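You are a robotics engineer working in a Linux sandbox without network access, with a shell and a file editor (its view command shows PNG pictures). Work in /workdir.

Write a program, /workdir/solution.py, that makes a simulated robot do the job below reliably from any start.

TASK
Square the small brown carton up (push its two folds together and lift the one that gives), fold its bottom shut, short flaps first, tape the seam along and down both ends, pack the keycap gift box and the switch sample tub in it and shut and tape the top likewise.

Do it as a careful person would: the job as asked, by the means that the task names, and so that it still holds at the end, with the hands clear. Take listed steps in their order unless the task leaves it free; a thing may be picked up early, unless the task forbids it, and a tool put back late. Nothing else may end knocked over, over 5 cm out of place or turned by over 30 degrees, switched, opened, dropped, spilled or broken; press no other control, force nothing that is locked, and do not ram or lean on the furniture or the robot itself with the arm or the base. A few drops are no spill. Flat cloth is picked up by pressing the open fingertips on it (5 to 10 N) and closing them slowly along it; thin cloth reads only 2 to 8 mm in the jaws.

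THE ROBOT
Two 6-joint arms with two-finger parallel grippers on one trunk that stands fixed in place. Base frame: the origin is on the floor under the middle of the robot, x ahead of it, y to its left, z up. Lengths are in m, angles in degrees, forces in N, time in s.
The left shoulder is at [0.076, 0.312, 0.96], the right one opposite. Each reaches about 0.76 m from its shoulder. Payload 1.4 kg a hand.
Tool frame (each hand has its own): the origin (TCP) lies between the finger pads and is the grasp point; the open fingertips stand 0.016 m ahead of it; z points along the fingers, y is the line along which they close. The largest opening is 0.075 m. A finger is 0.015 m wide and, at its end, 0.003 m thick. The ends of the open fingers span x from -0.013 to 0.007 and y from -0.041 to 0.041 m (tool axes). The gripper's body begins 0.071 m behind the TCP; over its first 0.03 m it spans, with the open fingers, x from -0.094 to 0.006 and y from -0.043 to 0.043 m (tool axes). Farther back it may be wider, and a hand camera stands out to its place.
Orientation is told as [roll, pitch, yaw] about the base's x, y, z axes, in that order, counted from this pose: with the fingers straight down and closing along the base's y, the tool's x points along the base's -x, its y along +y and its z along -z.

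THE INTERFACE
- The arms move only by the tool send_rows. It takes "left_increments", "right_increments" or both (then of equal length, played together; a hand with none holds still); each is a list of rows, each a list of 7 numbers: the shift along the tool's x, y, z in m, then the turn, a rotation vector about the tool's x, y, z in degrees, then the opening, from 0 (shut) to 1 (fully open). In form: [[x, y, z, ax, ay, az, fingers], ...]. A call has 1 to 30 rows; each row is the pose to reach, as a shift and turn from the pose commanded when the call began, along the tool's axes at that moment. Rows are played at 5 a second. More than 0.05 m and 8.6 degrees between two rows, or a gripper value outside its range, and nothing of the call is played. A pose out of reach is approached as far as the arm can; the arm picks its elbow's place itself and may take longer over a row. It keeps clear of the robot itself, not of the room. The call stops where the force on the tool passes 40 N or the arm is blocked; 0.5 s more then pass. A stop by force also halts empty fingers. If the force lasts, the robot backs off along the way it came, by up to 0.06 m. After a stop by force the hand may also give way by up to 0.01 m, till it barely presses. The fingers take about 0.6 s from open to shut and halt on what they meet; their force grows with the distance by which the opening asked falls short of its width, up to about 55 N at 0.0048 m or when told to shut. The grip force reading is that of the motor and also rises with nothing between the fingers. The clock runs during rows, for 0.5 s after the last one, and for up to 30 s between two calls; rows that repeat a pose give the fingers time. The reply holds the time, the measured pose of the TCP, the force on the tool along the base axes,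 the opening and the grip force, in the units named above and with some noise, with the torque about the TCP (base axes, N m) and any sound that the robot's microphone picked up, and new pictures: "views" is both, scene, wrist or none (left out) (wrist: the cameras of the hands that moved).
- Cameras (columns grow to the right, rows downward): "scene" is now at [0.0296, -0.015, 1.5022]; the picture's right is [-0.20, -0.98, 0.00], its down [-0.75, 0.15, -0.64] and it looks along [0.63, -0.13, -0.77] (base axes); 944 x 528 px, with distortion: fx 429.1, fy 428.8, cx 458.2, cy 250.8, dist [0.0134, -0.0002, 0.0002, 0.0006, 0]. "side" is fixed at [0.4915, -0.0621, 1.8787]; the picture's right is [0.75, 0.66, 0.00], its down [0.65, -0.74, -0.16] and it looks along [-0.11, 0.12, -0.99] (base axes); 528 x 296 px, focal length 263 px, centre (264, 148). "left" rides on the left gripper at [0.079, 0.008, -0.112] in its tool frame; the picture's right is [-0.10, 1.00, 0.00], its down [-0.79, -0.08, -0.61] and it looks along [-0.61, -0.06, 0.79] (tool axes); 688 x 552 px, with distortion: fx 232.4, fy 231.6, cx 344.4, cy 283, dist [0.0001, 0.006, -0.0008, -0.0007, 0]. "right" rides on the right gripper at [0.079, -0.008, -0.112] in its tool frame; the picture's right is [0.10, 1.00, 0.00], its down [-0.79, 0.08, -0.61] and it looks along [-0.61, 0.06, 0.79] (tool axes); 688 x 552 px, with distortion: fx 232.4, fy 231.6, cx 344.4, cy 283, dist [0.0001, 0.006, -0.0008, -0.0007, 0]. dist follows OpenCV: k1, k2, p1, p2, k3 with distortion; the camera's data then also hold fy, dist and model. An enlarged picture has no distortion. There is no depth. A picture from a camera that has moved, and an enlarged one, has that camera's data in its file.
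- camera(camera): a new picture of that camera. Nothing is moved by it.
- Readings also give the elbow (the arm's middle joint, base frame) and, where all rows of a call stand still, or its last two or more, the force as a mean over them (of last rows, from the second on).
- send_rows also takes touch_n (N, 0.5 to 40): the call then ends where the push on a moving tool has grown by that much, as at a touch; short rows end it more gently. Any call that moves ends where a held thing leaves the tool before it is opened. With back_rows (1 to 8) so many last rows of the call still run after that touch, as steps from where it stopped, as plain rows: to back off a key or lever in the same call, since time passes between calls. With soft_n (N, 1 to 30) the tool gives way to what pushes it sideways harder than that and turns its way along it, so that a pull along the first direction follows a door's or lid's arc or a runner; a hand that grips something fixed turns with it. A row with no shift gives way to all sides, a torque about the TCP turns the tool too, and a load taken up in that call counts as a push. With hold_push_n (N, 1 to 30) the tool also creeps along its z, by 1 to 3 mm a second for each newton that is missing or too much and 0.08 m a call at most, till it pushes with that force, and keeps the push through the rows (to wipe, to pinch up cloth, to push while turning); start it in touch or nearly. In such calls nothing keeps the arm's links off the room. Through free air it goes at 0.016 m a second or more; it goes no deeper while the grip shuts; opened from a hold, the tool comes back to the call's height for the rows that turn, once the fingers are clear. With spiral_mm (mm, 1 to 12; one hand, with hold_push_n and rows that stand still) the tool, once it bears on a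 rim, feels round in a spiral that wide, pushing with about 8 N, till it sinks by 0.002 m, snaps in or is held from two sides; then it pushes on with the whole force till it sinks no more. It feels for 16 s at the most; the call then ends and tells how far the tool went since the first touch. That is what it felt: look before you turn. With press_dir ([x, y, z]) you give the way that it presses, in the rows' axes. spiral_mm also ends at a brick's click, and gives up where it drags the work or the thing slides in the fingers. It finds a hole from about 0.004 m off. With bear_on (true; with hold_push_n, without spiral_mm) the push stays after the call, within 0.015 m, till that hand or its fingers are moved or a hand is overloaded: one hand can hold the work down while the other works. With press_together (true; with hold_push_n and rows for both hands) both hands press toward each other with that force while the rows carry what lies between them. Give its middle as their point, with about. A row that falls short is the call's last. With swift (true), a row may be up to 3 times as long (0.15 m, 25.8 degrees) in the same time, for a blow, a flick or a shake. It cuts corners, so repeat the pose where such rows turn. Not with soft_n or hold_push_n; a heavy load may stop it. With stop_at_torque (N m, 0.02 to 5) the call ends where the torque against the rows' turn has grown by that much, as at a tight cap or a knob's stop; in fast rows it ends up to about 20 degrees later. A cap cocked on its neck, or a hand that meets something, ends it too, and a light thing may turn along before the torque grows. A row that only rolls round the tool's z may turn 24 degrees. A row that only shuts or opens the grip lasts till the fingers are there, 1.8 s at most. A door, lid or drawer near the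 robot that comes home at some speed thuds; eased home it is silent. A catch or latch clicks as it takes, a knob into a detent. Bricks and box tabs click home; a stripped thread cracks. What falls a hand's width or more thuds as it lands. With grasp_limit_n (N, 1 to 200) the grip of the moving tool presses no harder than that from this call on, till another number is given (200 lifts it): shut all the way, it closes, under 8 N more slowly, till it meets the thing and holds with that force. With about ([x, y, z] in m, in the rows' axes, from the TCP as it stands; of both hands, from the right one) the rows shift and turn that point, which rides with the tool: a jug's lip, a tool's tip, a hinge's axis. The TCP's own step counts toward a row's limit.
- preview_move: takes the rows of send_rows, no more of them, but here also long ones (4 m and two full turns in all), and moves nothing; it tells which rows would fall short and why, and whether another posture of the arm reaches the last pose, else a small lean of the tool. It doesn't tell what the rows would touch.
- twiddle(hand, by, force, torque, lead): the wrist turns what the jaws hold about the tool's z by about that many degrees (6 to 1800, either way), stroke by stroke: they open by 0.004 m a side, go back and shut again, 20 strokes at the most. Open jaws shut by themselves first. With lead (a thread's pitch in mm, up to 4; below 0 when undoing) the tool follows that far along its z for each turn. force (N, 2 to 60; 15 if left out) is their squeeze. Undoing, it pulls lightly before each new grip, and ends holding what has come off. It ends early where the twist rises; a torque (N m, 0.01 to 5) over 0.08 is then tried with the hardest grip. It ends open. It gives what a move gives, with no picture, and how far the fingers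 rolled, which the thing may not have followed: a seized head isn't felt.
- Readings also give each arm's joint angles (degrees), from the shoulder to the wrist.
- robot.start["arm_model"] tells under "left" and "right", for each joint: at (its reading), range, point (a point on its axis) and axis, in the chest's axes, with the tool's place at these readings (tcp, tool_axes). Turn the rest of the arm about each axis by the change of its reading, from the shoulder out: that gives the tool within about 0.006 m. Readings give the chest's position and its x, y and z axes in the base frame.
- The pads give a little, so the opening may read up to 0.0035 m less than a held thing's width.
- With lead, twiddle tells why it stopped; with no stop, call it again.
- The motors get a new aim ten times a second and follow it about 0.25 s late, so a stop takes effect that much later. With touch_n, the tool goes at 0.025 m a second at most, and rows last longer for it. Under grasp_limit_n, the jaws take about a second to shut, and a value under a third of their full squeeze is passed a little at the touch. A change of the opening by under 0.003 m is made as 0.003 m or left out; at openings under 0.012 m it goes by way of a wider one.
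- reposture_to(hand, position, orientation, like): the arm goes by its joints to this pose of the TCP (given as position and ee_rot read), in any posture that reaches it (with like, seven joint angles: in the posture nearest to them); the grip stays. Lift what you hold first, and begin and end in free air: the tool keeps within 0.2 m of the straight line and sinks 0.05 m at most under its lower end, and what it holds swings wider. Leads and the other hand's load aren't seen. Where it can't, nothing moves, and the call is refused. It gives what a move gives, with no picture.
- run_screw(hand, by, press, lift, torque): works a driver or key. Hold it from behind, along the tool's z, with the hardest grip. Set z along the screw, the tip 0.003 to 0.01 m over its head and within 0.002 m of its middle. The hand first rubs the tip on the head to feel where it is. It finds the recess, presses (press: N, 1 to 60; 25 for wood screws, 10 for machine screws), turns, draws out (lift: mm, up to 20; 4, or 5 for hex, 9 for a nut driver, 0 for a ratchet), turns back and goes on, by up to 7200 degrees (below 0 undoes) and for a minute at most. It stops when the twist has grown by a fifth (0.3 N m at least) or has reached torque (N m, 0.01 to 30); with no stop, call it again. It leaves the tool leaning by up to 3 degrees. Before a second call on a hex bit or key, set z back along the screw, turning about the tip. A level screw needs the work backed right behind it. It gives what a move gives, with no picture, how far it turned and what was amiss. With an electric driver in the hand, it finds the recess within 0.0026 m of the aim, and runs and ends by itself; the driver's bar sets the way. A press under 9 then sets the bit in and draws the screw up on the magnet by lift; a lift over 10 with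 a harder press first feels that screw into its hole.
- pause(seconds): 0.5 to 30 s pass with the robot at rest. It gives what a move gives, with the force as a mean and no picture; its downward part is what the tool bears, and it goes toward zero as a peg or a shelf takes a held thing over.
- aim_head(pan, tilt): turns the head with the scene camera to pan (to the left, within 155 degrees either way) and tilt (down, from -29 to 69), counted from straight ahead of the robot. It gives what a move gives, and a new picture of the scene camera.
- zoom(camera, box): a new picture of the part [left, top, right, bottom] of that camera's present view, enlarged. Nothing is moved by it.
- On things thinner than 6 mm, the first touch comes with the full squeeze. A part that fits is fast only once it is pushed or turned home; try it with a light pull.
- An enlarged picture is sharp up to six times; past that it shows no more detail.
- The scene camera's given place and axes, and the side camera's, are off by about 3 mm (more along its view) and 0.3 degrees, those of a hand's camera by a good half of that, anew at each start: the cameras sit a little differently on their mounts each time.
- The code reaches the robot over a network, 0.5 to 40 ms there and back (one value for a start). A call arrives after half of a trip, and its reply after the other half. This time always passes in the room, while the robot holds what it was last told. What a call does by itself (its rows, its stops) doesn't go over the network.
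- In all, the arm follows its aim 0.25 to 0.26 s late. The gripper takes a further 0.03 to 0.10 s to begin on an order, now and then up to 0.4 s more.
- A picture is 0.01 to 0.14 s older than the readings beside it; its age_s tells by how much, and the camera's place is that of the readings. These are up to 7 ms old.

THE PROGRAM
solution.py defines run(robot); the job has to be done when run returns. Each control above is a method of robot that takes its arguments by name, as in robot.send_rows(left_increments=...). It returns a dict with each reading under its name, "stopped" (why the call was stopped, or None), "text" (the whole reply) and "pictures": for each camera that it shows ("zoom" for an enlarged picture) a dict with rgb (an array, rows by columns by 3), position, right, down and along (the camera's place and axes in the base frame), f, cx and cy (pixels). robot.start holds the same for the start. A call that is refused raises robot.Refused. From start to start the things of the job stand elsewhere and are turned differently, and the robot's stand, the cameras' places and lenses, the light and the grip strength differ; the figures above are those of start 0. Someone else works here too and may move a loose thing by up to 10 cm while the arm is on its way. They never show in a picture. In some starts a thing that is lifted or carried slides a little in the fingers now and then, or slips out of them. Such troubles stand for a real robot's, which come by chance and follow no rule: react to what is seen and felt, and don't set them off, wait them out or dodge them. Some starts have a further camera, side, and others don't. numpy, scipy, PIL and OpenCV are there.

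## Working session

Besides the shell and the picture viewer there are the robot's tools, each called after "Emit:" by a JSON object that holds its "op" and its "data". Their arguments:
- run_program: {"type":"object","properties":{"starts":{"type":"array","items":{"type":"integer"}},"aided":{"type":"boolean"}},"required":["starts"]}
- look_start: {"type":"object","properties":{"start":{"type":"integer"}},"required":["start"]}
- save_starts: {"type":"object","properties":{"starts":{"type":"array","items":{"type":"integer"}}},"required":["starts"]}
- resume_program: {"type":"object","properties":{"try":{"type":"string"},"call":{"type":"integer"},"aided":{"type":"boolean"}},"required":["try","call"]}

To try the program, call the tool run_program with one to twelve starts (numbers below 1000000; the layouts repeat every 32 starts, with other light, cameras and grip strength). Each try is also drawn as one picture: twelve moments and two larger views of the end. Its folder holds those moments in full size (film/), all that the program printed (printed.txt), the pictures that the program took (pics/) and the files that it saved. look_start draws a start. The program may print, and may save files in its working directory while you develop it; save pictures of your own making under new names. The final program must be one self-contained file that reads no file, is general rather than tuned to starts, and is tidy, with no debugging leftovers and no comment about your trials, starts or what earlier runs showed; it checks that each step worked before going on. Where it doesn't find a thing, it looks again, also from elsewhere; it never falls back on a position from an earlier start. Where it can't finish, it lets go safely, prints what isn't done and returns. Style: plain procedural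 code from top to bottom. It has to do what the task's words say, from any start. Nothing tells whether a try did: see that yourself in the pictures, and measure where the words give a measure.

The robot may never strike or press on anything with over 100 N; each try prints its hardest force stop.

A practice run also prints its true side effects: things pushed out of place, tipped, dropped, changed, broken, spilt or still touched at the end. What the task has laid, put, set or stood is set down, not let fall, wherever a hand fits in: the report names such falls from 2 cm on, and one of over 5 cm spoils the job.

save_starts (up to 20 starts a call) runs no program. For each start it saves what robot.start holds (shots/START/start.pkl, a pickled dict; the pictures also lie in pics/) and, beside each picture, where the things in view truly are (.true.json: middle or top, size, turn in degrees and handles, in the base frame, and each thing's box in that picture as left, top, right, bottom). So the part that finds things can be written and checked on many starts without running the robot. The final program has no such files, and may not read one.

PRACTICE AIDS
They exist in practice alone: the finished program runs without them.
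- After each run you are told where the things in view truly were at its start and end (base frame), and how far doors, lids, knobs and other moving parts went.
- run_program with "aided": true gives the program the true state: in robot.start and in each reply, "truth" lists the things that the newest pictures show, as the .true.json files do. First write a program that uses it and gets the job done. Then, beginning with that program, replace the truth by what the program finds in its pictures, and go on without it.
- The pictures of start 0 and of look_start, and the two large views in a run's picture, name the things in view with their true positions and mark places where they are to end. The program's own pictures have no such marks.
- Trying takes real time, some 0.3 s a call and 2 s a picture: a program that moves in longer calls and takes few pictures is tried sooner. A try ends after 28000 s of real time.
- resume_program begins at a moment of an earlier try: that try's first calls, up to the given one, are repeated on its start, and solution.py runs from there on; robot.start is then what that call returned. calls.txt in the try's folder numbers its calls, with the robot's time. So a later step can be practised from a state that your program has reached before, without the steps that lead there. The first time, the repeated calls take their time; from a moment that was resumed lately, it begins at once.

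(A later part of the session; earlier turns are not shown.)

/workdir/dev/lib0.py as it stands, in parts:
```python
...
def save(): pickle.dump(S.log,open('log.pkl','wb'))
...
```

Emit:
{"op": "resume_program", "data": {"try": "119_start165", "call": 582, "aided": true}}

```text
start 165: the program ran to its end; ended at 1139 s after 4 calls; force stops 0; side effects: none; picture: runs/120_start165/film.png
truly, at the start (base frame, m): small brown carton middle [0.459, -0.102, 0.742], turned -75.0 degrees; keycap gift box middle [0.511, 0.098, 0.758], turned -6.0 degrees; small brown carton inside top [0.416, -0.114, 0.818], turned -75.0 degrees; switch sample tub middle [0.359, 0.152, 0.761], turned 39.0 degrees; folded green t-shirt middle [0.486, 0.464, 0.77], turned -89.0 degrees; folded green t-shirt middle [0.483, 0.455, 0.75], turned -91.0 degrees; small brown carton right bottom flap middle [0.424, -0.303, 0.744], turned to -0.0 degrees (shut 90.0, open 0.0); teal tape gun middle [0.569, -0.56, 0.769], turned 1.0 degrees; small brown carton back bottom flap middle [0.411, -0.27, 0.751], turned to 0.0 degrees (shut 90.0, open 0.0); small brown carton back wall middle [0.497, -0.247, 0.751], turned to 178.0 degrees (shut 90.0, open 0.0); green t-shirt middle [0.554, 0.8, 0.742], its own corners (two of the hem, then the upper outer ends) [[0.372, 0.665, 0.742], [0.372, 0.934, 0.745], [0.642, 1.009, 0.743], [0.642, 0.591, 0.743]], the middle of its top edge [0.715, 0.8, 0.742], 100% lying open
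truly, at the end (base frame, m): small brown carton middle [0.48, -0.05, 0.792], turned -37.0 degrees; keycap gift box middle [0.461, -0.075, 0.765], turned -33.0 degrees; small brown carton inside top [0.433, -0.111, 0.748], turned -37.0 degrees; switch sample tub middle [0.422, -0.135, 0.765], turned 2.0 degrees; small brown carton right top flap middle [0.494, -0.159, 0.838], turned to 91.1 degrees (shut 90.0, open 0.0); small brown carton right wall middle [0.525, -0.181, 0.792], turned to 87.4 degrees (shut 90.0, open 0.0); small brown carton front top flap middle [0.457, -0.08, 0.843], turned to 90.4 degrees (shut 90.0, open 0.0); small brown carton back top flap middle [0.415, -0.146, 0.843], turned to 90.3 degrees (shut 90.0, open 0.0); small brown carton front bottom flap middle [0.457, -0.08, 0.742], turned to 90.0 degrees (shut 90.0, open 0.0); small brown carton back wall middle [0.392, -0.176, 0.792], turned to 92.6 degrees (shut 90.0, open 0.0); small brown carton left top flap middle [0.378, -0.067, 0.836], turned to 94.7 degrees (shut 90.0, open 0.0); small brown carton back bottom flap middle [0.415, -0.146, 0.742], turned to 90.0 degrees (shut 90.0, open 0.0); macro pad leaflet middle [0.771, -0.25, 0.873], turned 90.0 degrees; small brown carton left bottom flap middle [0.378, -0.067, 0.745], turned to 89.7 degrees (shut 90.0, open 0.0); small brown carton left wall middle [0.347, -0.046, 0.792], turned to 87.4 degrees (shut 90.0, open 0.0); folded green t-shirt middle [0.486, 0.464, 0.77], turned -89.0 degrees
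truly, parts that move: small brown carton right bottom flap turns from 90 (shut) to 0 (open) degrees: -0 at the start, -0 to 150.4 on the way, 89.7 at the end; small brown carton back bottom flap turns from 90 (shut) to 0 (open) degrees: 0 at the start, -12.5 to 90.3 on the way, 90 at the end; small brown carton back wall turns from 90 (shut) to 0 (open) degrees: 178 at the start, 45 to 178 on the way, 92.6 at the end; small brown carton left bottom flap turns from 90 (shut) to 0 (open) degrees: 0 at the start, -0.7 to 151.1 on the way, 89.7 at the end; small brown carton left wall turns from 90 (shut) to 0 (open) degrees: 2 at the start, 2 to 135 on the way, 87.4 at the end; small brown carton front bottom flap turns from 90 (shut) to 0 (open) degrees: 0 at the start, -3.7 to 90.4 on the way, 90 at the end; small brown carton left top flap turns from 90 (shut) to 0 (open) degrees: 0 at the start, 0 to 156.8 on the way, 94.7 at the end; small brown carton front top flap turns from 90 (shut) to 0 (open) degrees: 0 at the start, -9.6 to 90.4 on the way, 90.4 at the end
```

```bash
cd /workdir; ls runs/120_start165 runs/120_start165/pics; cat runs/120_start165/printed.txt
```

```text
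runs/120_start165:
calls.txt
far_end.jpg
film
film.png
pics
printed.txt
solution.py

runs/120_start165/pics:
639_zoom.json
639_zoom.png
640_scene.json
640_scene.png
641_zoom.json
641_zoom.png
643_right.json
643_right.png
```

View /workdir/runs/120_start165/far_end.jpg

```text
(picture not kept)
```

Emit:
{"op": "resume_program", "data": {"try": "119_start154", "call": 540, "aided": true}}

```text
start 154: the program ran to its end; ended at 1074 s after 4 calls; force stops 0; side effects: none; picture: runs/121_start154/film.png
truly, at the start (base frame, m): small brown carton middle [0.483, -0.162, 0.742], turned -85.0 degrees; keycap gift box middle [0.346, 0.038, 0.758], turned -98.0 degrees; small brown carton inside top [0.439, -0.166, 0.818], turned -85.0 degrees; switch sample tub middle [0.455, 0.142, 0.761], turned 70.0 degrees; small brown carton back bottom flap middle [0.408, -0.319, 0.751], turned to 0.0 degrees (shut 90.0, open 0.0); small brown carton front bottom flap middle [0.395, -0.17, 0.742], turned to 0.0 degrees (shut 90.0, open 0.0); small brown carton left bottom flap middle [0.396, -0.134, 0.748], turned to 0.0 degrees (shut 90.0, open 0.0); small brown carton back wall middle [0.496, -0.311, 0.751], turned to 178.0 degrees (shut 90.0, open 0.0); folded green t-shirt middle [0.436, 0.414, 0.77], turned -89.0 degrees; small brown carton left wall middle [0.48, -0.127, 0.748], turned to 2.0 degrees (shut 90.0, open 0.0); folded green t-shirt middle [0.433, 0.405, 0.75], turned -91.0 degrees; small brown carton back top flap middle [0.585, -0.304, 0.751], turned to 0.0 degrees (shut 90.0, open 0.0); small brown carton front top flap middle [0.572, -0.154, 0.742], turned to 0.0 degrees (shut 90.0, open 0.0); small brown carton left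 top flap middle [0.565, -0.12, 0.748], turned to 0.0 degrees (shut 90.0, open 0.0); macro pad leaflet middle [0.721, -0.3, 0.873], turned 90.0 degrees; teal tape gun middle [0.508, -0.607, 0.769], turned -1.0 degrees
truly, at the end (base frame, m): small brown carton middle [0.487, -0.078, 0.792], turned -45.0 degrees; keycap gift box middle [0.464, -0.1, 0.765], turned -42.0 degrees; small brown carton inside top [0.433, -0.133, 0.748], turned -45.0 degrees; switch sample tub middle [0.419, -0.154, 0.765], turned 24.0 degrees; small brown carton right top flap middle [0.486, -0.188, 0.838], turned to 92.3 degrees (shut 90.0, open 0.0); small brown carton right wall middle [0.514, -0.214, 0.792], turned to 87.4 degrees (shut 90.0, open 0.0); small brown carton front top flap middle [0.46, -0.105, 0.843], turned to 90.4 degrees (shut 90.0, open 0.0); small brown carton back top flap middle [0.41, -0.164, 0.843], turned to 90.3 degrees (shut 90.0, open 0.0); small brown carton right bottom flap middle [0.486, -0.188, 0.745], turned to 89.7 degrees (shut 90.0, open 0.0); macro pad leaflet middle [0.721, -0.3, 0.873], turned 90.0 degrees; small brown carton front bottom flap middle [0.46, -0.105, 0.742], turned to 90.0 degrees (shut 90.0, open 0.0); small brown carton back wall middle [0.383, -0.191, 0.792], turned to 92.6 degrees (shut 90.0, open 0.0); small brown carton left top flap middle [0.384, -0.081, 0.838], turned to 92.4 degrees (shut 90.0, open 0.0); small brown carton back bottom flap middle [0.41, -0.164, 0.742], turned to 90.0 degrees (shut 90.0, open 0.0); small brown carton left bottom flap middle [0.384, -0.081, 0.745], turned to 89.7 degrees (shut 90.0, open 0.0); small brown carton left wall middle [0.356, -0.056, 0.792], turned to 87.4 degrees (shut 90.0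, open 0.0)
truly, parts that move: small brown carton back bottom flap turns from 90 (shut) to 0 (open) degrees: 0 at the start, -9.2 to 90.4 on the way, 90 at the end; small brown carton front bottom flap turns from 90 (shut) to 0 (open) degrees: 0 at the start, -3.9 to 90.4 on the way, 90 at the end; small brown carton left bottom flap turns from 90 (shut) to 0 (open) degrees: 0 at the start, -1 to 153.7 on the way, 89.7 at the end; small brown carton back wall turns from 90 (shut) to 0 (open) degrees: 178 at the start, 45 to 178 on the way, 92.6 at the end; small brown carton left wall turns from 90 (shut) to 0 (open) degrees: 2 at the start, 2 to 135 on the way, 87.4 at the end; small brown carton back top flap turns from 90 (shut) to 0 (open) degrees: 0 at the start, -2 to 90.4 on the way, 90.3 at the end; small brown carton front top flap turns from 90 (shut) to 0 (open) degrees: 0 at the start, -8.4 to 90.4 on the way, 90.4 at the end; small brown carton left top flap turns from 90 (shut) to 0 (open) degrees: 0 at the start, 0 to 153.2 on the way, 92.4 at the end
```

Emit:
{"op": "resume_program", "data": {"try": "119_start159", "call": 529, "aided": true}}

```text
start 159: the program ran to its end; ended at 1059 s after 4 calls; force stops 0; side effects: none; picture: runs/122_start159/film.png
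truly, at the start (base frame, m): small brown carton middle [0.486, -0.192, 0.742], turned -90.0 degrees; keycap gift box middle [0.556, 0.095, 0.758], turned 47.0 degrees; small brown carton inside top [0.442, -0.192, 0.818], turned -90.0 degrees; switch sample tub middle [0.489, -0.021, 0.761], turned 127.0 degrees; small brown carton left bottom flap middle [0.402, -0.157, 0.748], turned to 0.0 degrees (shut 90.0, open 0.0); small brown carton front bottom flap middle [0.398, -0.192, 0.742], turned to 0.0 degrees (shut 90.0, open 0.0); small brown carton back bottom flap middle [0.397, -0.342, 0.751], turned to 0.0 degrees (shut 90.0, open 0.0); small brown carton left wall middle [0.487, -0.157, 0.748], turned to 2.0 degrees (shut 90.0, open 0.0); small brown carton back wall middle [0.486, -0.342, 0.751], turned to 178.0 degrees (shut 90.0, open 0.0); folded green t-shirt middle [0.536, 0.414, 0.77], turned -89.0 degrees; small brown carton left top flap middle [0.571, -0.158, 0.748], turned to 0.0 degrees (shut 90.0, open 0.0); folded green t-shirt middle [0.533, 0.405, 0.75], turned -91.0 degrees; small brown carton front top flap middle [0.575, -0.193, 0.742], turned to 0.0 degrees (shut 90.0, open 0.0); small brown carton back top flap middle [0.575, -0.343, 0.751], turned to 0.0 degrees (shut 90.0, open 0.0)
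truly, at the end (base frame, m): small brown carton middle [0.53, -0.047, 0.792], turned -37.0 degrees; keycap gift box middle [0.508, -0.072, 0.765], turned 148.0 degrees; small brown carton inside top [0.483, -0.108, 0.748], turned -37.0 degrees; switch sample tub middle [0.471, -0.13, 0.765], turned 30.0 degrees; small brown carton right top flap middle [0.544, -0.156, 0.838], turned to 91.1 degrees (shut 90.0, open 0.0); small brown carton right wall middle [0.575, -0.178, 0.792], turned to 87.5 degrees (shut 90.0, open 0.0); small brown carton front top flap middle [0.507, -0.078, 0.843], turned to 90.3 degrees (shut 90.0, open 0.0); small brown carton back top flap middle [0.465, -0.143, 0.843], turned to 90.3 degrees (shut 90.0, open 0.0); small brown carton right bottom flap middle [0.544, -0.156, 0.745], turned to 89.7 degrees (shut 90.0, open 0.0); small brown carton back wall middle [0.442, -0.174, 0.792], turned to 92.5 degrees (shut 90.0, open 0.0); small brown carton left top flap middle [0.428, -0.065, 0.838], turned to 91.5 degrees (shut 90.0, open 0.0); small brown carton front bottom flap middle [0.507, -0.078, 0.742], turned to 90.0 degrees (shut 90.0, open 0.0); small brown carton back bottom flap middle [0.465, -0.143, 0.742], turned to 90.0 degrees (shut 90.0, open 0.0); small brown carton left bottom flap middle [0.428, -0.065, 0.745], turned to 89.7 degrees (shut 90.0, open 0.0); small brown carton left wall middle [0.397, -0.043, 0.792], turned to 87.5 degrees (shut 90.0, open 0.0); macro pad leaflet middle [0.821, -0.3, 0.873], turned 90.0 degrees
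truly, parts that move: small brown carton left bottom flap turns from 90 (shut) to 0 (open) degrees: 0 at the start, -0.4 to 151.3 on the way, 89.7 at the end; small brown carton front bottom flap turns from 90 (shut) to 0 (open) degrees: 0 at the start, -3.2 to 90.4 on the way, 90 at the end; small brown carton back bottom flap turns from 90 (shut) to 0 (open) degrees: 0 at the start, -10.6 to 90.4 on the way, 90 at the end; small brown carton left wall turns from 90 (shut) to 0 (open) degrees: 2 at the start, 2 to 135 on the way, 87.5 at the end; small brown carton back wall turns from 90 (shut) to 0 (open) degrees: 178 at the start, 45 to 178 on the way, 92.5 at the end; small brown carton left top flap turns from 90 (shut) to 0 (open) degrees: 0 at the start, -1.4 to 151.8 on the way, 91.5 at the end; small brown carton front top flap turns from 90 (shut) to 0 (open) degrees: 0 at the start, -7.8 to 90.4 on the way, 90.3 at the end; small brown carton back top flap turns from 90 (shut) to 0 (open) degrees: 0 at the start, -2.6 to 90.4 on the way, 90.3 at the end
```

Emit:
{"op": "resume_program", "data": {"try": "119_start163", "call": 513, "aided": true}}

```text
start 163: the program ran to its end; ended at 1026 s after 4 calls; force stops 0; side effects: none; picture: runs/123_start163/film.png
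truly, at the start (base frame, m): small brown carton middle [0.407, -0.033, 0.742], turned -95.0 degrees; keycap gift box middle [0.382, 0.204, 0.758], turned -169.0 degrees; small brown carton inside top [0.363, -0.029, 0.818], turned -95.0 degrees; switch sample tub middle [0.513, 0.301, 0.761], turned 41.0 degrees; folded green t-shirt middle [0.386, 0.564, 0.77], turned -89.0 degrees; small brown carton back bottom flap middle [0.306, -0.175, 0.751], turned to 0.0 degrees (shut 90.0, open 0.0); folded green t-shirt middle [0.383, 0.555, 0.75], turned -91.0 degrees; small brown carton front bottom flap middle [0.319, -0.026, 0.742], turned to 0.0 degrees (shut 90.0, open 0.0); small brown carton left bottom flap middle [0.326, 0.009, 0.748], turned to 0.0 degrees (shut 90.0, open 0.0); small brown carton back wall middle [0.394, -0.183, 0.751], turned to 178.0 degrees (shut 90.0, open 0.0); small brown carton left wall middle [0.41, 0.002, 0.748], turned to 2.0 degrees (shut 90.0, open 0.0); small brown carton back top flap middle [0.483, -0.19, 0.751], turned to 0.0 degrees (shut 90.0, open 0.0); small brown carton front top flap middle [0.496, -0.041, 0.742], turned to 0.0 degrees (shut 90.0, open 0.0); small brown carton left top flap middle [0.495, -0.006, 0.748], turned to 0.0 degrees (shut 90.0, open 0.0); macro pad leaflet middle [0.671, -0.15, 0.873], turned 90.0 degrees; green t-shirt middle [0.454, 0.9, 0.742], its own corners (two of the hem, then the upper outer ends) [[0.272, 0.765, 0.742], [0.272, 1.034, 0.745], [0.542, 1.109, 0.743], [0.542, 0.691, 0.743]], the middle of its top edge [0.615, 0.9, 0.742], 100% lying open
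truly, at the end (base frame, m): small brown carton middle [0.481, -0.112, 0.792], turned -52.0 degrees; keycap gift box middle [0.456, -0.132, 0.765], turned 132.0 degrees; small brown carton inside top [0.421, -0.16, 0.748], turned -52.0 degrees; switch sample tub middle [0.403, -0.177, 0.765], turned -100.0 degrees; small brown carton right top flap middle [0.467, -0.221, 0.838], turned to 92.3 degrees (shut 90.0, open 0.0); small brown carton right wall middle [0.492, -0.25, 0.792], turned to 87.4 degrees (shut 90.0, open 0.0); small brown carton front top flap middle [0.451, -0.136, 0.843], turned to 90.3 degrees (shut 90.0, open 0.0); small brown carton back top flap middle [0.395, -0.189, 0.843], turned to 90.3 degrees (shut 90.0, open 0.0); small brown carton right bottom flap middle [0.467, -0.221, 0.745], turned to 89.7 degrees (shut 90.0, open 0.0); small brown carton back wall middle [0.365, -0.213, 0.792], turned to 92.6 degrees (shut 90.0, open 0.0); macro pad leaflet middle [0.671, -0.15, 0.873], turned 90.0 degrees; small brown carton left top flap middle [0.378, -0.104, 0.838], turned to 92.0 degrees (shut 90.0, open 0.0); small brown carton front bottom flap middle [0.451, -0.136, 0.742], turned to 90.0 degrees (shut 90.0, open 0.0); small brown carton back bottom flap middle [0.395, -0.189, 0.742], turned to 90.0 degrees (shut 90.0, open 0.0); teal tape gun middle [0.468, -0.453, 0.769], turned -3.0 degrees; small brown carton left bottom flap middle [0.378, -0.104, 0.745], turned to 89.7 degrees (shut 90.0, open 0.0)
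truly, parts that move: small brown carton back bottom flap turns from 90 (shut) to 0 (open) degrees: 0 at the start, -16.1 to 90.3 on the way, 90 at the end; small brown carton front bottom flap turns from 90 (shut) to 0 (open) degrees: 0 at the start, -3 to 90.4 on the way, 90 at the end; small brown carton left bottom flap turns from 90 (shut) to 0 (open) degrees: 0 at the start, 0 to 153.2 on the way, 89.7 at the end; small brown carton back wall turns from 90 (shut) to 0 (open) degrees: 178 at the start, 45 to 178 on the way, 92.6 at the end; small brown carton left wall turns from 90 (shut) to 0 (open) degrees: 2 at the start, 2 to 135 on the way, 87.4 at the end; small brown carton back top flap turns from 90 (shut) to 0 (open) degrees: 0 at the start, -2.5 to 90.4 on the way, 90.3 at the end; small brown carton front top flap turns from 90 (shut) to 0 (open) degrees: 0 at the start, -7.7 to 90.4 on the way, 90.3 at the end; small brown carton left top flap turns from 90 (shut) to 0 (open) degrees: 0 at the start, 0 to 152.3 on the way, 92 at the end
```

Emit:
{"op": "resume_program", "data": {"try": "119_start156", "call": 520, "aided": true}}

```text
start 156: the program ran to its end; ended at 1034 s after 4 calls; force stops 0; side effects: none; picture: runs/124_start156/film.png
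truly, at the start (base frame, m): small brown carton middle [0.501, -0.103, 0.742], turned -68.0 degrees; keycap gift box middle [0.573, 0.173, 0.758], turned 3.0 degrees; small brown carton inside top [0.459, -0.12, 0.818], turned -68.0 degrees; switch sample tub middle [0.502, 0.091, 0.761], turned 15.0 degrees; folded green t-shirt middle [0.536, 0.514, 0.77], turned -89.0 degrees; folded green t-shirt middle [0.533, 0.505, 0.75], turned -91.0 degrees; teal tape gun middle [0.568, -0.491, 0.769], turned 10.0 degrees; small brown carton right bottom flap middle [0.49, -0.307, 0.744], turned to -0.0 degrees (shut 90.0, open 0.0); small brown carton back bottom flap middle [0.473, -0.275, 0.751], turned to 0.0 degrees (shut 90.0, open 0.0); small brown carton back wall middle [0.556, -0.243, 0.751], turned to 178.0 degrees (shut 90.0, open 0.0)
truly, at the end (base frame, m): small brown carton middle [0.532, -0.051, 0.792], turned -37.0 degrees; keycap gift box middle [0.511, -0.077, 0.765], turned -35.0 degrees; small brown carton inside top [0.486, -0.112, 0.748], turned -37.0 degrees; switch sample tub middle [0.467, -0.13, 0.765], turned -54.0 degrees; small brown carton right top flap middle [0.546, -0.16, 0.838], turned to 91.0 degrees (shut 90.0, open 0.0); small brown carton right wall middle [0.578, -0.182, 0.792], turned to 87.4 degrees (shut 90.0, open 0.0); small brown carton front top flap middle [0.509, -0.082, 0.843], turned to 90.4 degrees (shut 90.0, open 0.0); small brown carton back top flap middle [0.468, -0.147, 0.843], turned to 90.3 degrees (shut 90.0, open 0.0); small brown carton back wall middle [0.445, -0.178, 0.792], turned to 92.6 degrees (shut 90.0, open 0.0); small brown carton left top flap middle [0.431, -0.069, 0.836], turned to 94.4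 degrees (shut 90.0, open 0.0); small brown carton front bottom flap middle [0.509, -0.082, 0.742], turned to 90.0 degrees (shut 90.0, open 0.0); small brown carton back bottom flap middle [0.468, -0.147, 0.742], turned to 90.0 degrees (shut 90.0, open 0.0); macro pad leaflet middle [0.821, -0.2, 0.873], turned 90.0 degrees; small brown carton left bottom flap middle [0.431, -0.069, 0.745], turned to 89.7 degrees (shut 90.0, open 0.0); small brown carton left wall middle [0.399, -0.047, 0.792], turned to 87.4 degrees (shut 90.0, open 0.0); teal tape gun middle [0.562, -0.487, 0.769], turned 10.0 degrees
truly, parts that move: small brown carton right bottom flap turns from 90 (shut) to 0 (open) degrees: -0 at the start, -0.5 to 152.2 on the way, 89.7 at the end; small brown carton back bottom flap turns from 90 (shut) to 0 (open) degrees: 0 at the start, -9.2 to 90.4 on the way, 90 at the end; small brown carton back wall turns from 90 (shut) to 0 (open) degrees: 178 at the start, 45 to 178 on the way, 92.6 at the end; small brown carton left bottom flap turns from 90 (shut) to 0 (open) degrees: 0 at the start, -0.3 to 152.7 on the way, 89.7 at the end; small brown carton left wall turns from 90 (shut) to 0 (open) degrees: 2 at the start, 2 to 135 on the way, 87.4 at the end; small brown carton front bottom flap turns from 90 (shut) to 0 (open) degrees: 0 at the start, -5.4 to 90.4 on the way, 90 at the end; small brown carton left top flap turns from 90 (shut) to 0 (open) degrees: 0 at the start, 0 to 156.3 on the way, 94.4 at the end; small brown carton front top flap turns from 90 (shut) to 0 (open) degrees: 0 at the start, -8.2 to 90.4 on the way, 90.4 at the end
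```

```bash
cd /workdir; cat > dev/fars.py <<'E'
import glob
from PIL import Image, ImageDraw
fs=sorted(glob.glob('/workdir/runs/1[2-3]*/far_end.jpg'))
W=Image.new('RGB',(420*4,323*((len(fs)+3)//4)))
for k,f in enumerate(fs):
    i=Image.open(f).resize((420,323)); D=ImageDraw.Draw(i); D.rectangle([0,0,90,12],fill=(0,0,0)); D.text((2,0),f.split('/')[-2],fill=(255,255,0)); W.paste(i,((k%4)*420,(k//4)*323))
W.save('/workdir/tmp/m.jpg',quality=90)
E
python3 dev/fars.py
```

```text
(no output)
```

View /workdir/tmp/m.jpg

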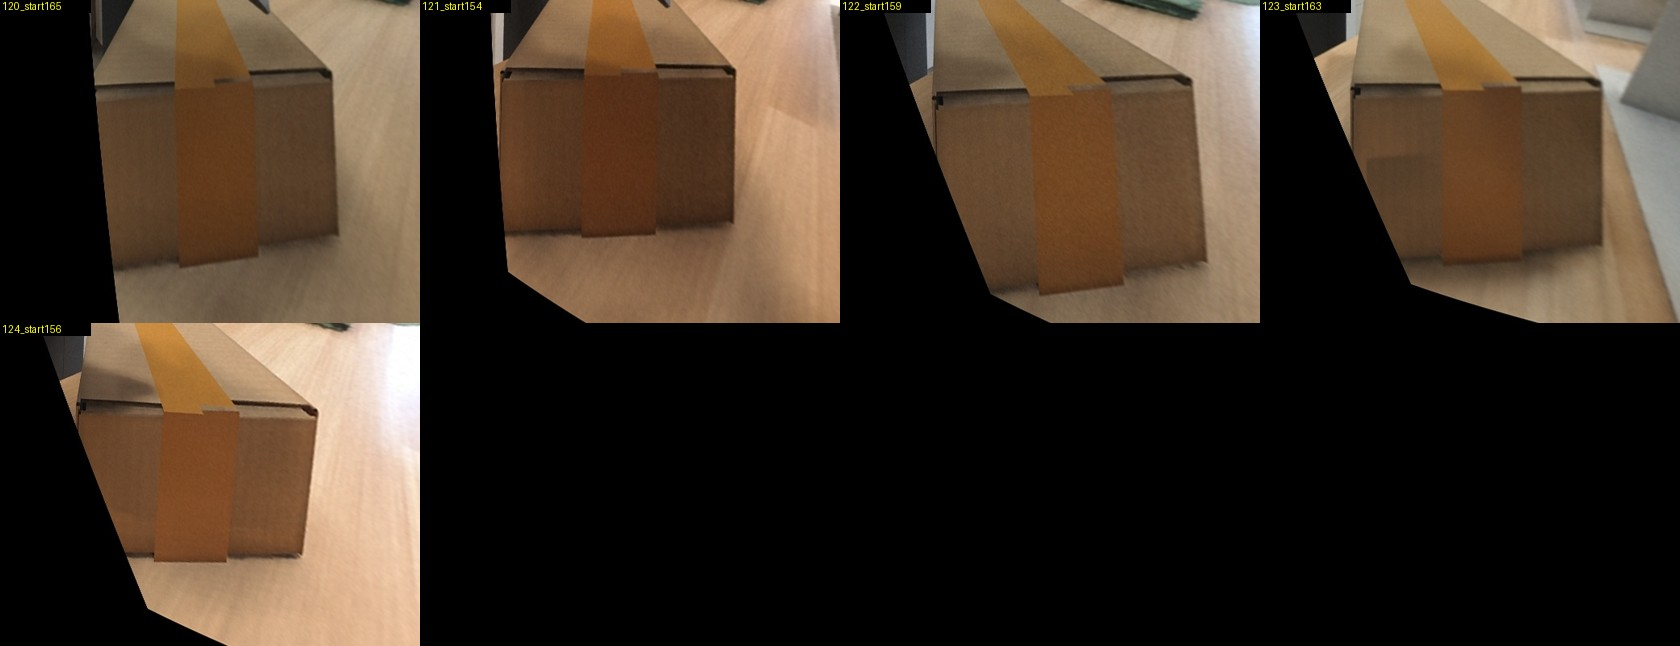

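Emit:
{"op": "resume_program", "data": {"try": "119_start155", "call": 513, "aided": true}}

```text
start 155: the program ran to its end; ended at 1006 s after 4 calls; force stops 0; side effects: none; picture: runs/125_start155/film.png
truly, at the start (base frame, m): small brown carton middle [0.384, -0.023, 0.742], turned -84.0 degrees; keycap gift box middle [0.385, 0.183, 0.758], turned 59.0 degrees; small brown carton inside top [0.34, -0.027, 0.818], turned -84.0 degrees; switch sample tub middle [0.547, 0.151, 0.761], turned -153.0 degrees; small brown carton front bottom flap middle [0.296, -0.032, 0.742], turned to 0.0 degrees (shut 90.0, open 0.0); small brown carton left bottom flap middle [0.296, 0.003, 0.748], turned to 0.0 degrees (shut 90.0, open 0.0); small brown carton back bottom flap middle [0.312, -0.181, 0.751], turned to 0.0 degrees (shut 90.0, open 0.0); small brown carton left wall middle [0.38, 0.012, 0.748], turned to 2.0 degrees (shut 90.0, open 0.0); small brown carton back wall middle [0.4, -0.172, 0.751], turned to 178.0 degrees (shut 90.0, open 0.0); small brown carton front top flap middle [0.472, -0.013, 0.742], turned to 0.0 degrees (shut 90.0, open 0.0); small brown carton left top flap middle [0.465, 0.021, 0.748], turned to 0.0 degrees (shut 90.0, open 0.0); small brown carton back top flap middle [0.488, -0.162, 0.751], turned to 0.0 degrees (shut 90.0, open 0.0); macro pad leaflet middle [0.721, -0.15, 0.873], turned 90.0 degrees
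truly, at the end (base frame, m): small brown carton middle [0.497, -0.078, 0.792], turned -45.0 degrees; keycap gift box middle [0.474, -0.101, 0.765], turned -42.0 degrees; small brown carton inside top [0.443, -0.133, 0.748], turned -45.0 degrees; switch sample tub middle [0.429, -0.155, 0.765], turned 73.0 degrees; small brown carton right top flap middle [0.497, -0.188, 0.838], turned to 91.5 degrees (shut 90.0, open 0.0); small brown carton right wall middle [0.525, -0.214, 0.792], turned to 87.4 degrees (shut 90.0, open 0.0); small brown carton front top flap middle [0.471, -0.106, 0.843], turned to 90.4 degrees (shut 90.0, open 0.0); small brown carton back top flap middle [0.421, -0.165, 0.843], turned to 90.3 degrees (shut 90.0, open 0.0); small brown carton right bottom flap middle [0.497, -0.188, 0.745], turned to 89.7 degrees (shut 90.0, open 0.0); macro pad leaflet middle [0.721, -0.15, 0.873], turned 90.0 degrees; small brown carton back wall middle [0.394, -0.192, 0.792], turned to 92.6 degrees (shut 90.0, open 0.0); small brown carton front bottom flap middle [0.471, -0.106, 0.742], turned to 90.0 degrees (shut 90.0, open 0.0); small brown carton left top flap middle [0.394, -0.082, 0.837], turned to 93.8 degrees (shut 90.0, open 0.0); small brown carton back bottom flap middle [0.421, -0.165, 0.742], turned to 90.0 degrees (shut 90.0, open 0.0); small brown carton left bottom flap middle [0.394, -0.082, 0.745], turned to 89.7 degrees (shut 90.0, open 0.0); small brown carton left wall middle [0.366, -0.057, 0.792], turned to 87.4 degrees (shut 90.0, open 0.0)
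truly, parts that move: small brown carton front bottom flap turns from 90 (shut) to 0 (open) degrees: 0 at the start, -1.5 to 90.4 on the way, 90 at the end; small brown carton left bottom flap turns from 90 (shut) to 0 (open) degrees: 0 at the start, -0.6 to 152.9 on the way, 89.7 at the end; small brown carton back bottom flap turns from 90 (shut) to 0 (open) degrees: 0 at the start, -16.2 to 90.4 on the way, 90 at the end; small brown carton left wall turns from 90 (shut) to 0 (open) degrees: 2 at the start, 2 to 135 on the way, 87.4 at the end; small brown carton back wall turns from 90 (shut) to 0 (open) degrees: 178 at the start, 45 to 178 on the way, 92.6 at the end; small brown carton front top flap turns from 90 (shut) to 0 (open) degrees: 0 at the start, -8.3 to 90.4 on the way, 90.4 at the end; small brown carton left top flap turns from 90 (shut) to 0 (open) degrees: 0 at the start, 0 to 155.4 on the way, 93.8 at the end; small brown carton back top flap turns from 90 (shut) to 0 (open) degrees: 0 at the start, -3.1 to 90.4 on the way, 90.3 at the end
```

Emit:
{"op": "resume_program", "data": {"try": "119_start157", "call": 527, "aided": true}}

```text
start 157: the program ran to its end; ended at 1070 s after 4 calls; force stops 0; side effects: none; picture: runs/126_start157/film.png
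truly, at the start (base frame, m): small brown carton middle [0.438, -0.132, 0.742], turned -93.0 degrees; keycap gift box middle [0.434, 0.082, 0.758], turned 84.0 degrees; small brown carton inside top [0.394, -0.13, 0.818], turned -93.0 degrees; switch sample tub middle [0.636, 0.043, 0.761], turned -69.0 degrees; folded green t-shirt middle [0.436, 0.464, 0.77], turned -89.0 degrees; small brown carton back bottom flap middle [0.343, -0.278, 0.751], turned to 0.0 degrees (shut 90.0, open 0.0); folded green t-shirt middle [0.433, 0.455, 0.75], turned -91.0 degrees; small brown carton front bottom flap middle [0.35, -0.128, 0.742], turned to 0.0 degrees (shut 90.0, open 0.0); small brown carton left bottom flap middle [0.355, -0.093, 0.748], turned to 0.0 degrees (shut 90.0, open 0.0); small brown carton back wall middle [0.432, -0.282, 0.751], turned to 178.0 degrees (shut 90.0, open 0.0); small brown carton left wall middle [0.44, -0.097, 0.748], turned to 2.0 degrees (shut 90.0, open 0.0); small brown carton back top flap middle [0.52, -0.286, 0.751], turned to 0.0 degrees (shut 90.0, open 0.0); small brown carton front top flap middle [0.527, -0.136, 0.742], turned to 0.0 degrees (shut 90.0, open 0.0); small brown carton left top flap middle [0.525, -0.101, 0.748], turned to 0.0 degrees (shut 90.0, open 0.0); macro pad leaflet middle [0.721, -0.25, 0.873], turned 90.0 degrees
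truly, at the end (base frame, m): small brown carton middle [0.499, -0.074, 0.792], turned -47.0 degrees; keycap gift box middle [0.477, -0.093, 0.765], turned 133.0 degrees; small brown carton inside top [0.443, -0.126, 0.748], turned -47.0 degrees; switch sample tub middle [0.426, -0.146, 0.765], turned -86.0 degrees; small brown carton right top flap middle [0.494, -0.184, 0.838], turned to 91.8 degrees (shut 90.0, open 0.0); small brown carton right wall middle [0.521, -0.21, 0.792], turned to 87.4 degrees (shut 90.0, open 0.0); small brown carton front top flap middle [0.471, -0.1, 0.843], turned to 90.4 degrees (shut 90.0, open 0.0); small brown carton back top flap middle [0.419, -0.158, 0.843], turned to 90.3 degrees (shut 90.0, open 0.0); macro pad leaflet middle [0.721, -0.25, 0.873], turned 90.0 degrees; small brown carton front bottom flap middle [0.471, -0.1, 0.742], turned to 90.0 degrees (shut 90.0, open 0.0); small brown carton back wall middle [0.391, -0.184, 0.792], turned to 92.6 degrees (shut 90.0, open 0.0); small brown carton left top flap middle [0.395, -0.074, 0.838], turned to 92.5 degrees (shut 90.0, open 0.0); small brown carton back bottom flap middle [0.419, -0.158, 0.742], turned to 90.0 degrees (shut 90.0, open 0.0); small brown carton left bottom flap middle [0.395, -0.074, 0.745], turned to 89.7 degrees (shut 90.0, open 0.0); small brown carton left wall middle [0.368, -0.047, 0.792], turned to 87.4 degrees (shut 90.0, open 0.0); folded green t-shirt middle [0.436, 0.464, 0.77], turned -89.0 degrees
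truly, parts that move: small brown carton back bottom flap turns from 90 (shut) to 0 (open) degrees: 0 at the start, -11.4 to 90.4 on the way, 90 at the end; small brown carton front bottom flap turns from 90 (shut) to 0 (open) degrees: 0 at the start, -2.9 to 90.4 on the way, 90 at the end; small brown carton left bottom flap turns from 90 (shut) to 0 (open) degrees: 0 at the start, -0.8 to 154.2 on the way, 89.7 at the end; small brown carton back wall turns from 90 (shut) to 0 (open) degrees: 178 at the start, 45 to 178 on the way, 92.6 at the end; small brown carton left wall turns from 90 (shut) to 0 (open) degrees: 2 at the start, 2 to 135 on the way, 87.4 at the end; small brown carton back top flap turns from 90 (shut) to 0 (open) degrees: 0 at the start, -3.5 to 90.4 on the way, 90.3 at the end; small brown carton front top flap turns from 90 (shut) to 0 (open) degrees: 0 at the start, -7.9 to 90.4 on the way, 90.4 at the end; small brown carton left top flap turns from 90 (shut) to 0 (open) degrees: 0 at the start, 0 to 153.2 on the way, 92.5 at the end
```

Emit:
{"op": "resume_program", "data": {"try": "119_start158", "call": 524, "aided": true}}

```text
start 158: the program ran to its end; ended at 1036 s after 4 calls; force stops 0; side effects: none; picture: runs/127_start158/film.png
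truly, at the start (base frame, m): small brown carton middle [0.353, -0.05, 0.742], turned -72.0 degrees; keycap gift box middle [0.328, 0.211, 0.758], turned 102.0 degrees; small brown carton inside top [0.311, -0.064, 0.818], turned -72.0 degrees; switch sample tub middle [0.52, 0.062, 0.761], turned 52.0 degrees; folded green t-shirt middle [0.386, 0.564, 0.77], turned -89.0 degrees; folded green t-shirt middle [0.383, 0.555, 0.75], turned -91.0 degrees; small brown carton front bottom flap middle [0.269, -0.078, 0.742], turned to 0.0 degrees (shut 90.0, open 0.0); small brown carton left bottom flap middle [0.261, -0.043, 0.748], turned to 0.0 degrees (shut 90.0, open 0.0); small brown carton back bottom flap middle [0.316, -0.22, 0.751], turned to 0.0 degrees (shut 90.0, open 0.0); small brown carton left wall middle [0.342, -0.017, 0.748], turned to 2.0 degrees (shut 90.0, open 0.0); small brown carton back wall middle [0.4, -0.193, 0.751], turned to 178.0 degrees (shut 90.0, open 0.0); small brown carton left top flap middle [0.423, 0.01, 0.748], turned to 0.0 degrees (shut 90.0, open 0.0); small brown carton front top flap middle [0.437, -0.022, 0.742], turned to 0.0 degrees (shut 90.0, open 0.0); small brown carton back top flap middle [0.484, -0.165, 0.751], turned to 0.0 degrees (shut 90.0, open 0.0); mould leaflet middle [0.671, 0.41, 0.873], turned 90.0 degrees; green t-shirt middle [0.454, 0.9, 0.742], its own corners (two of the hem, then the upper outer ends) [[0.272, 0.765, 0.742], [0.272, 1.034, 0.745], [0.542, 1.109, 0.743], [0.542, 0.691, 0.743]], the middle of its top edge [0.615, 0.9, 0.742], 100% lying open
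truly, at the end (base frame, m): small brown carton middle [0.483, -0.101, 0.792], turned -51.0 degrees; keycap gift box middle [0.457, -0.118, 0.765], turned 133.0 degrees; small brown carton inside top [0.423, -0.149, 0.748], turned -51.0 degrees; switch sample tub middle [0.403, -0.164, 0.765], turned 137.0 degrees; small brown carton right top flap middle [0.47, -0.21, 0.839], turned to 91.0 degrees (shut 90.0, open 0.0); small brown carton right wall middle [0.495, -0.238, 0.792], turned to 87.4 degrees (shut 90.0, open 0.0); small brown carton front top flap middle [0.453, -0.124, 0.843], turned to 90.3 degrees (shut 90.0, open 0.0); small brown carton back top flap middle [0.397, -0.178, 0.843], turned to 90.3 degrees (shut 90.0, open 0.0); small brown carton right bottom flap middle [0.47, -0.21, 0.745], turned to 89.7 degrees (shut 90.0, open 0.0); macro pad leaflet middle [0.671, -0.15, 0.873], turned 90.0 degrees; small brown carton back wall middle [0.367, -0.202, 0.792], turned to 92.6 degrees (shut 90.0, open 0.0); small brown carton front bottom flap middle [0.453, -0.124, 0.742], turned to 90.0 degrees (shut 90.0, open 0.0); small brown carton left top flap middle [0.38, -0.093, 0.838], turned to 91.9 degrees (shut 90.0, open 0.0); small brown carton back bottom flap middle [0.397, -0.178, 0.742], turned to 90.0 degrees (shut 90.0, open 0.0); teal tape gun middle [0.488, -0.47, 0.769], turned 13.0 degrees; small brown carton left bottom flap middle [0.38, -0.093, 0.745], turned to 89.7 degrees (shut 90.0, open 0.0)
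truly, parts that move: small brown carton front bottom flap turns from 90 (shut) to 0 (open) degrees: 0 at the start, -2.9 to 90.4 on the way, 90 at the end; small brown carton left bottom flap turns from 90 (shut) to 0 (open) degrees: 0 at the start, 0 to 152.4 on the way, 89.7 at the end; small brown carton back bottom flap turns from 90 (shut) to 0 (open) degrees: 0 at the start, -13.7 to 90.4 on the way, 90 at the end; small brown carton left wall turns from 90 (shut) to 0 (open) degrees: 2 at the start, 2 to 135 on the way, 87.4 at the end; small brown carton back wall turns from 90 (shut) to 0 (open) degrees: 178 at the start, 45 to 178 on the way, 92.6 at the end; small brown carton left top flap turns from 90 (shut) to 0 (open) degrees: 0 at the start, 0 to 152.3 on the way, 91.9 at the end; small brown carton front top flap turns from 90 (shut) to 0 (open) degrees: 0 at the start, -6.6 to 90.4 on the way, 90.3 at the end; small brown carton back top flap turns from 90 (shut) to 0 (open) degrees: 0 at the start, -3 to 90.3 on the way, 90.3 at the end
```

Emit:
{"op": "resume_program", "data": {"try": "119_start160", "call": 516, "aided": true}}

```text
start 160: the program ran to its end; ended at 1020 s after 4 calls; force stops 0; side effects: none; picture: runs/128_start160/film.png
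truly, at the start (base frame, m): small brown carton middle [0.525, -0.057, 0.742], turned -105.0 degrees; keycap gift box middle [0.503, 0.188, 0.758], turned -30.0 degrees; small brown carton inside top [0.482, -0.045, 0.818], turned -105.0 degrees; switch sample tub middle [0.381, 0.189, 0.761], turned 99.0 degrees; small brown carton back bottom flap middle [0.399, -0.178, 0.751], turned to 0.0 degrees (shut 90.0, open 0.0); folded green t-shirt middle [0.486, 0.564, 0.77], turned -89.0 degrees; small brown carton front bottom flap middle [0.439, -0.034, 0.742], turned to 0.0 degrees (shut 90.0, open 0.0); folded green t-shirt middle [0.483, 0.555, 0.75], turned -91.0 degrees; small brown carton left bottom flap middle [0.452, -0.001, 0.748], turned to 0.0 degrees (shut 90.0, open 0.0); small brown carton back wall middle [0.485, -0.202, 0.751], turned to 178.0 degrees (shut 90.0, open 0.0); small brown carton left wall middle [0.534, -0.023, 0.748], turned to 2.0 degrees (shut 90.0, open 0.0); small brown carton back top flap middle [0.571, -0.225, 0.751], turned to 0.0 degrees (shut 90.0, open 0.0); small brown carton front top flap middle [0.611, -0.081, 0.742], turned to 0.0 degrees (shut 90.0, open 0.0); small brown carton left top flap middle [0.616, -0.046, 0.748], turned to 0.0 degrees (shut 90.0, open 0.0); teal tape gun middle [0.527, -0.454, 0.769], turned 11.0 degrees
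truly, at the end (base frame, m): small brown carton middle [0.5, -0.059, 0.792], turned -39.0 degrees; keycap gift box middle [0.479, -0.084, 0.765], turned -35.0 degrees; small brown carton inside top [0.451, -0.119, 0.748], turned -39.0 degrees; switch sample tub middle [0.44, -0.143, 0.765], turned 60.0 degrees; small brown carton right top flap middle [0.51, -0.168, 0.838], turned to 92.2 degrees (shut 90.0, open 0.0); small brown carton right wall middle [0.541, -0.191, 0.792], turned to 87.5 degrees (shut 90.0, open 0.0); small brown carton front top flap middle [0.476, -0.089, 0.843], turned to 90.4 degrees (shut 90.0, open 0.0); small brown carton back top flap middle [0.432, -0.153, 0.843], turned to 90.3 degrees (shut 90.0, open 0.0); macro pad leaflet middle [0.771, -0.15, 0.873], turned 90.0 degrees; small brown carton front bottom flap middle [0.476, -0.089, 0.742], turned to 90.0 degrees (shut 90.0, open 0.0); small brown carton back wall middle [0.408, -0.183, 0.792], turned to 92.5 degrees (shut 90.0, open 0.0); small brown carton left top flap middle [0.397, -0.073, 0.837], turned to 93.5 degrees (shut 90.0, open 0.0); small brown carton back bottom flap middle [0.432, -0.153, 0.742], turned to 90.0 degrees (shut 90.0, open 0.0); small brown carton left bottom flap middle [0.397, -0.074, 0.745], turned to 89.7 degrees (shut 90.0, open 0.0); small brown carton left wall middle [0.367, -0.051, 0.792], turned to 87.5 degrees (shut 90.0, open 0.0); teal tape gun middle [0.516, -0.45, 0.769], turned 11.0 degrees
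truly, parts that move: small brown carton back bottom flap turns from 90 (shut) to 0 (open) degrees: 0 at the start, -11.2 to 90.4 on the way, 90 at the end; small brown carton front bottom flap turns from 90 (shut) to 0 (open) degrees: 0 at the start, -3.2 to 90.4 on the way, 90 at the end; small brown carton left bottom flap turns from 90 (shut) to 0 (open) degrees: 0 at the start, -0.2 to 153.7 on the way, 89.7 at the end; small brown carton back wall turns from 90 (shut) to 0 (open) degrees: 178 at the start, 45 to 178 on the way, 92.5 at the end; small brown carton left wall turns from 90 (shut) to 0 (open) degrees: 2 at the start, 2 to 135 on the way, 87.5 at the end; small brown carton back top flap turns from 90 (shut) to 0 (open) degrees: 0 at the start, -3 to 90.4 on the way, 90.3 at the end; small brown carton front top flap turns from 90 (shut) to 0 (open) degrees: 0 at the start, -8.3 to 90.4 on the way, 90.4 at the end; small brown carton left top flap turns from 90 (shut) to 0 (open) degrees: 0 at the start, -0.8 to 154.9 on the way, 93.5 at the end
```

Emit:
{"op": "resume_program", "data": {"try": "119_start161", "call": 522, "aided": true}}

```text
start 161: the program ran to its end; ended at 1038 s after 4 calls; force stops 0; side effects: none; picture: runs/129_start161/film.png
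truly, at the start (base frame, m): small brown carton middle [0.412, -0.117, 0.742], turned -70.0 degrees; keycap gift box middle [0.54, 0.085, 0.758], turned 14.0 degrees; small brown carton inside top [0.37, -0.132, 0.818], turned -70.0 degrees; switch sample tub middle [0.39, 0.071, 0.761], turned -151.0 degrees; small brown carton front bottom flap middle [0.329, -0.146, 0.742], turned to 0.0 degrees (shut 90.0, open 0.0); small brown carton left bottom flap middle [0.32, -0.112, 0.748], turned to 0.0 degrees (shut 90.0, open 0.0); small brown carton back bottom flap middle [0.379, -0.288, 0.751], turned to 0.0 degrees (shut 90.0, open 0.0); small brown carton left wall middle [0.4, -0.084, 0.748], turned to 2.0 degrees (shut 90.0, open 0.0); small brown carton back wall middle [0.463, -0.258, 0.751], turned to 178.0 degrees (shut 90.0, open 0.0); folded green t-shirt middle [0.436, 0.514, 0.77], turned -89.0 degrees; folded green t-shirt middle [0.433, 0.505, 0.75], turned -91.0 degrees; small brown carton front top flap middle [0.496, -0.087, 0.742], turned to 0.0 degrees (shut 90.0, open 0.0); small brown carton left top flap middle [0.48, -0.055, 0.748], turned to 0.0 degrees (shut 90.0, open 0.0); small brown carton back top flap middle [0.546, -0.228, 0.751], turned to 0.0 degrees (shut 90.0, open 0.0); macro pad leaflet middle [0.721, -0.2, 0.873], turned 90.0 degrees; teal tape gun middle [0.534, -0.526, 0.769], turned 7.0 degrees
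truly, at the end (base frame, m): small brown carton middle [0.5, -0.08, 0.792], turned -45.0 degrees; keycap gift box middle [0.476, -0.103, 0.765], turned -44.0 degrees; small brown carton inside top [0.446, -0.134, 0.748], turned -45.0 degrees; switch sample tub middle [0.433, -0.157, 0.765], turned 162.0 degrees; small brown carton right top flap middle [0.499, -0.19, 0.838], turned to 91.2 degrees (shut 90.0, open 0.0); small brown carton right wall middle [0.527, -0.216, 0.792], turned to 87.4 degrees (shut 90.0, open 0.0); small brown carton front top flap middle [0.473, -0.107, 0.843], turned to 90.3 degrees (shut 90.0, open 0.0); small brown carton back top flap middle [0.423, -0.166, 0.843], turned to 90.3 degrees (shut 90.0, open 0.0); macro pad leaflet middle [0.721, -0.2, 0.873], turned 90.0 degrees; small brown carton back wall middle [0.396, -0.192, 0.792], turned to 92.6 degrees (shut 90.0, open 0.0); small brown carton front bottom flap middle [0.473, -0.107, 0.742], turned to 90.0 degrees (shut 90.0, open 0.0); small brown carton left top flap middle [0.397, -0.083, 0.838], turned to 91.4 degrees (shut 90.0, open 0.0); small brown carton back bottom flap middle [0.423, -0.166, 0.742], turned to 90.0 degrees (shut 90.0, open 0.0); small brown carton left bottom flap middle [0.397, -0.083, 0.745], turned to 89.7 degrees (shut 90.0, open 0.0); small brown carton left wall middle [0.369, -0.057, 0.792], turned to 87.4 degrees (shut 90.0, open 0.0); folded green t-shirt middle [0.436, 0.514, 0.77], turned -89.0 degrees
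truly, parts that move: small brown carton front bottom flap turns from 90 (shut) to 0 (open) degrees: 0 at the start, -1.4 to 90.4 on the way, 90 at the end; small brown carton left bottom flap turns from 90 (shut) to 0 (open) degrees: 0 at the start, -0.3 to 152.6 on the way, 89.7 at the end; small brown carton back bottom flap turns from 90 (shut) to 0 (open) degrees: 0 at the start, -11.3 to 90.4 on the way, 90 at the end; small brown carton left wall turns from 90 (shut) to 0 (open) degrees: 2 at the start, 2 to 135 on the way, 87.4 at the end; small brown carton back wall turns from 90 (shut) to 0 (open) degrees: 178 at the start, 45 to 178 on the way, 92.6 at the end; small brown carton front top flap turns from 90 (shut) to 0 (open) degrees: 0 at the start, -8.2 to 90.4 on the way, 90.3 at the end; small brown carton left top flap turns from 90 (shut) to 0 (open) degrees: 0 at the start, 0 to 151.5 on the way, 91.4 at the end; small brown carton back top flap turns from 90 (shut) to 0 (open) degrees: 0 at the start, -3.1 to 90.4 on the way, 90.3 at the end
```

Emit:
{"op": "resume_program", "data": {"try": "119_start162", "call": 496, "aided": true}}

```text
start 162: the program ran to its end; ended at 986 s after 4 calls; force stops 0; side effects: none; picture: runs/130_start162/film.png
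truly, at the start (base frame, m): small brown carton middle [0.405, -0.025, 0.742], turned -90.0 degrees; keycap gift box middle [0.365, 0.177, 0.758], turned -178.0 degrees; small brown carton inside top [0.36, -0.025, 0.818], turned -90.0 degrees; switch sample tub middle [0.477, 0.259, 0.761], turned 26.0 degrees; teal tape gun middle [0.444, -0.441, 0.769], turned 10.0 degrees; small brown carton left bottom flap middle [0.32, 0.01, 0.748], turned to 0.0 degrees (shut 90.0, open 0.0); small brown carton left wall middle [0.405, 0.01, 0.748], turned to 2.0 degrees (shut 90.0, open 0.0); small brown carton right bottom flap middle [0.32, -0.21, 0.744], turned to -0.0 degrees (shut 90.0, open 0.0); small brown carton back bottom flap middle [0.316, -0.175, 0.751], turned to 0.0 degrees (shut 90.0, open 0.0); small brown carton right wall middle [0.405, -0.21, 0.744], turned to 2.0 degrees (shut 90.0, open 0.0); small brown carton left top flap middle [0.49, 0.01, 0.748], turned to 0.0 degrees (shut 90.0, open 0.0); small brown carton front bottom flap middle [0.316, -0.025, 0.742], turned to 0.0 degrees (shut 90.0, open 0.0); folded green t-shirt middle [0.386, 0.564, 0.77], turned -89.0 degrees; small brown carton back wall middle [0.405, -0.175, 0.751], turned to 178.0 degrees (shut 90.0, open 0.0); folded green t-shirt middle [0.383, 0.555, 0.75], turned -91.0 degrees; small brown carton front top flap middle [0.494, -0.025, 0.742], turned to 0.0 degrees (shut 90.0, open 0.0)
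truly, at the end (base frame, m): small brown carton middle [0.479, -0.111, 0.792], turned -51.0 degrees; keycap gift box middle [0.454, -0.133, 0.765], turned 131.0 degrees; small brown carton inside top [0.419, -0.158, 0.748], turned -51.0 degrees; switch sample tub middle [0.403, -0.18, 0.765], turned -56.0 degrees; small brown carton right top flap middle [0.465, -0.22, 0.838], turned to 91.8 degrees (shut 90.0, open 0.0); small brown carton right wall middle [0.49, -0.248, 0.792], turned to 87.4 degrees (shut 90.0, open 0.0); small brown carton front top flap middle [0.449, -0.134, 0.843], turned to 90.4 degrees (shut 90.0, open 0.0); small brown carton back top flap middle [0.393, -0.188, 0.843], turned to 90.3 degrees (shut 90.0, open 0.0); small brown carton right bottom flap middle [0.465, -0.22, 0.745], turned to 89.7 degrees (shut 90.0, open 0.0); small brown carton back wall middle [0.363, -0.212, 0.792], turned to 92.6 degrees (shut 90.0, open 0.0); macro pad leaflet middle [0.671, -0.15, 0.873], turned 90.0 degrees; small brown carton left top flap middle [0.376, -0.102, 0.838], turned to 91.9 degrees (shut 90.0, open 0.0); small brown carton front bottom flap middle [0.449, -0.134, 0.742], turned to 90.0 degrees (shut 90.0, open 0.0); small brown carton back bottom flap middle [0.393, -0.188, 0.742], turned to 90.0 degrees (shut 90.0, open 0.0); teal tape gun middle [0.44, -0.437, 0.769], turned 10.0 degrees; small brown carton left bottom flap middle [0.376, -0.103, 0.745], turned to 89.7 degrees (shut 90.0, open 0.0)
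truly, parts that move: small brown carton left bottom flap turns from 90 (shut) to 0 (open) degrees: 0 at the start, -0.4 to 152 on the way, 89.7 at the end; small brown carton left wall turns from 90 (shut) to 0 (open) degrees: 2 at the start, 2 to 135 on the way, 87.4 at the end; small brown carton right bottom flap turns from 90 (shut) to 0 (open) degrees: -0 at the start, -0 to 151.3 on the way, 89.7 at the end; small brown carton back bottom flap turns from 90 (shut) to 0 (open) degrees: 0 at the start, -12.5 to 90.4 on the way, 90 at the end; small brown carton right wall turns from 90 (shut) to 0 (open) degrees: 2 at the start, 2 to 135 on the way, 87.4 at the end; small brown carton left top flap turns from 90 (shut) to 0 (open) degrees: 0 at the start, 0 to 152.4 on the way, 91.9 at the end; small brown carton front bottom flap turns from 90 (shut) to 0 (open) degrees: 0 at the start, -4.2 to 90.4 on the way, 90 at the end; small brown carton back wall turns from 90 (shut) to 0 (open) degrees: 178 at the start, 45 to 178 on the way, 92.6 at the end
```

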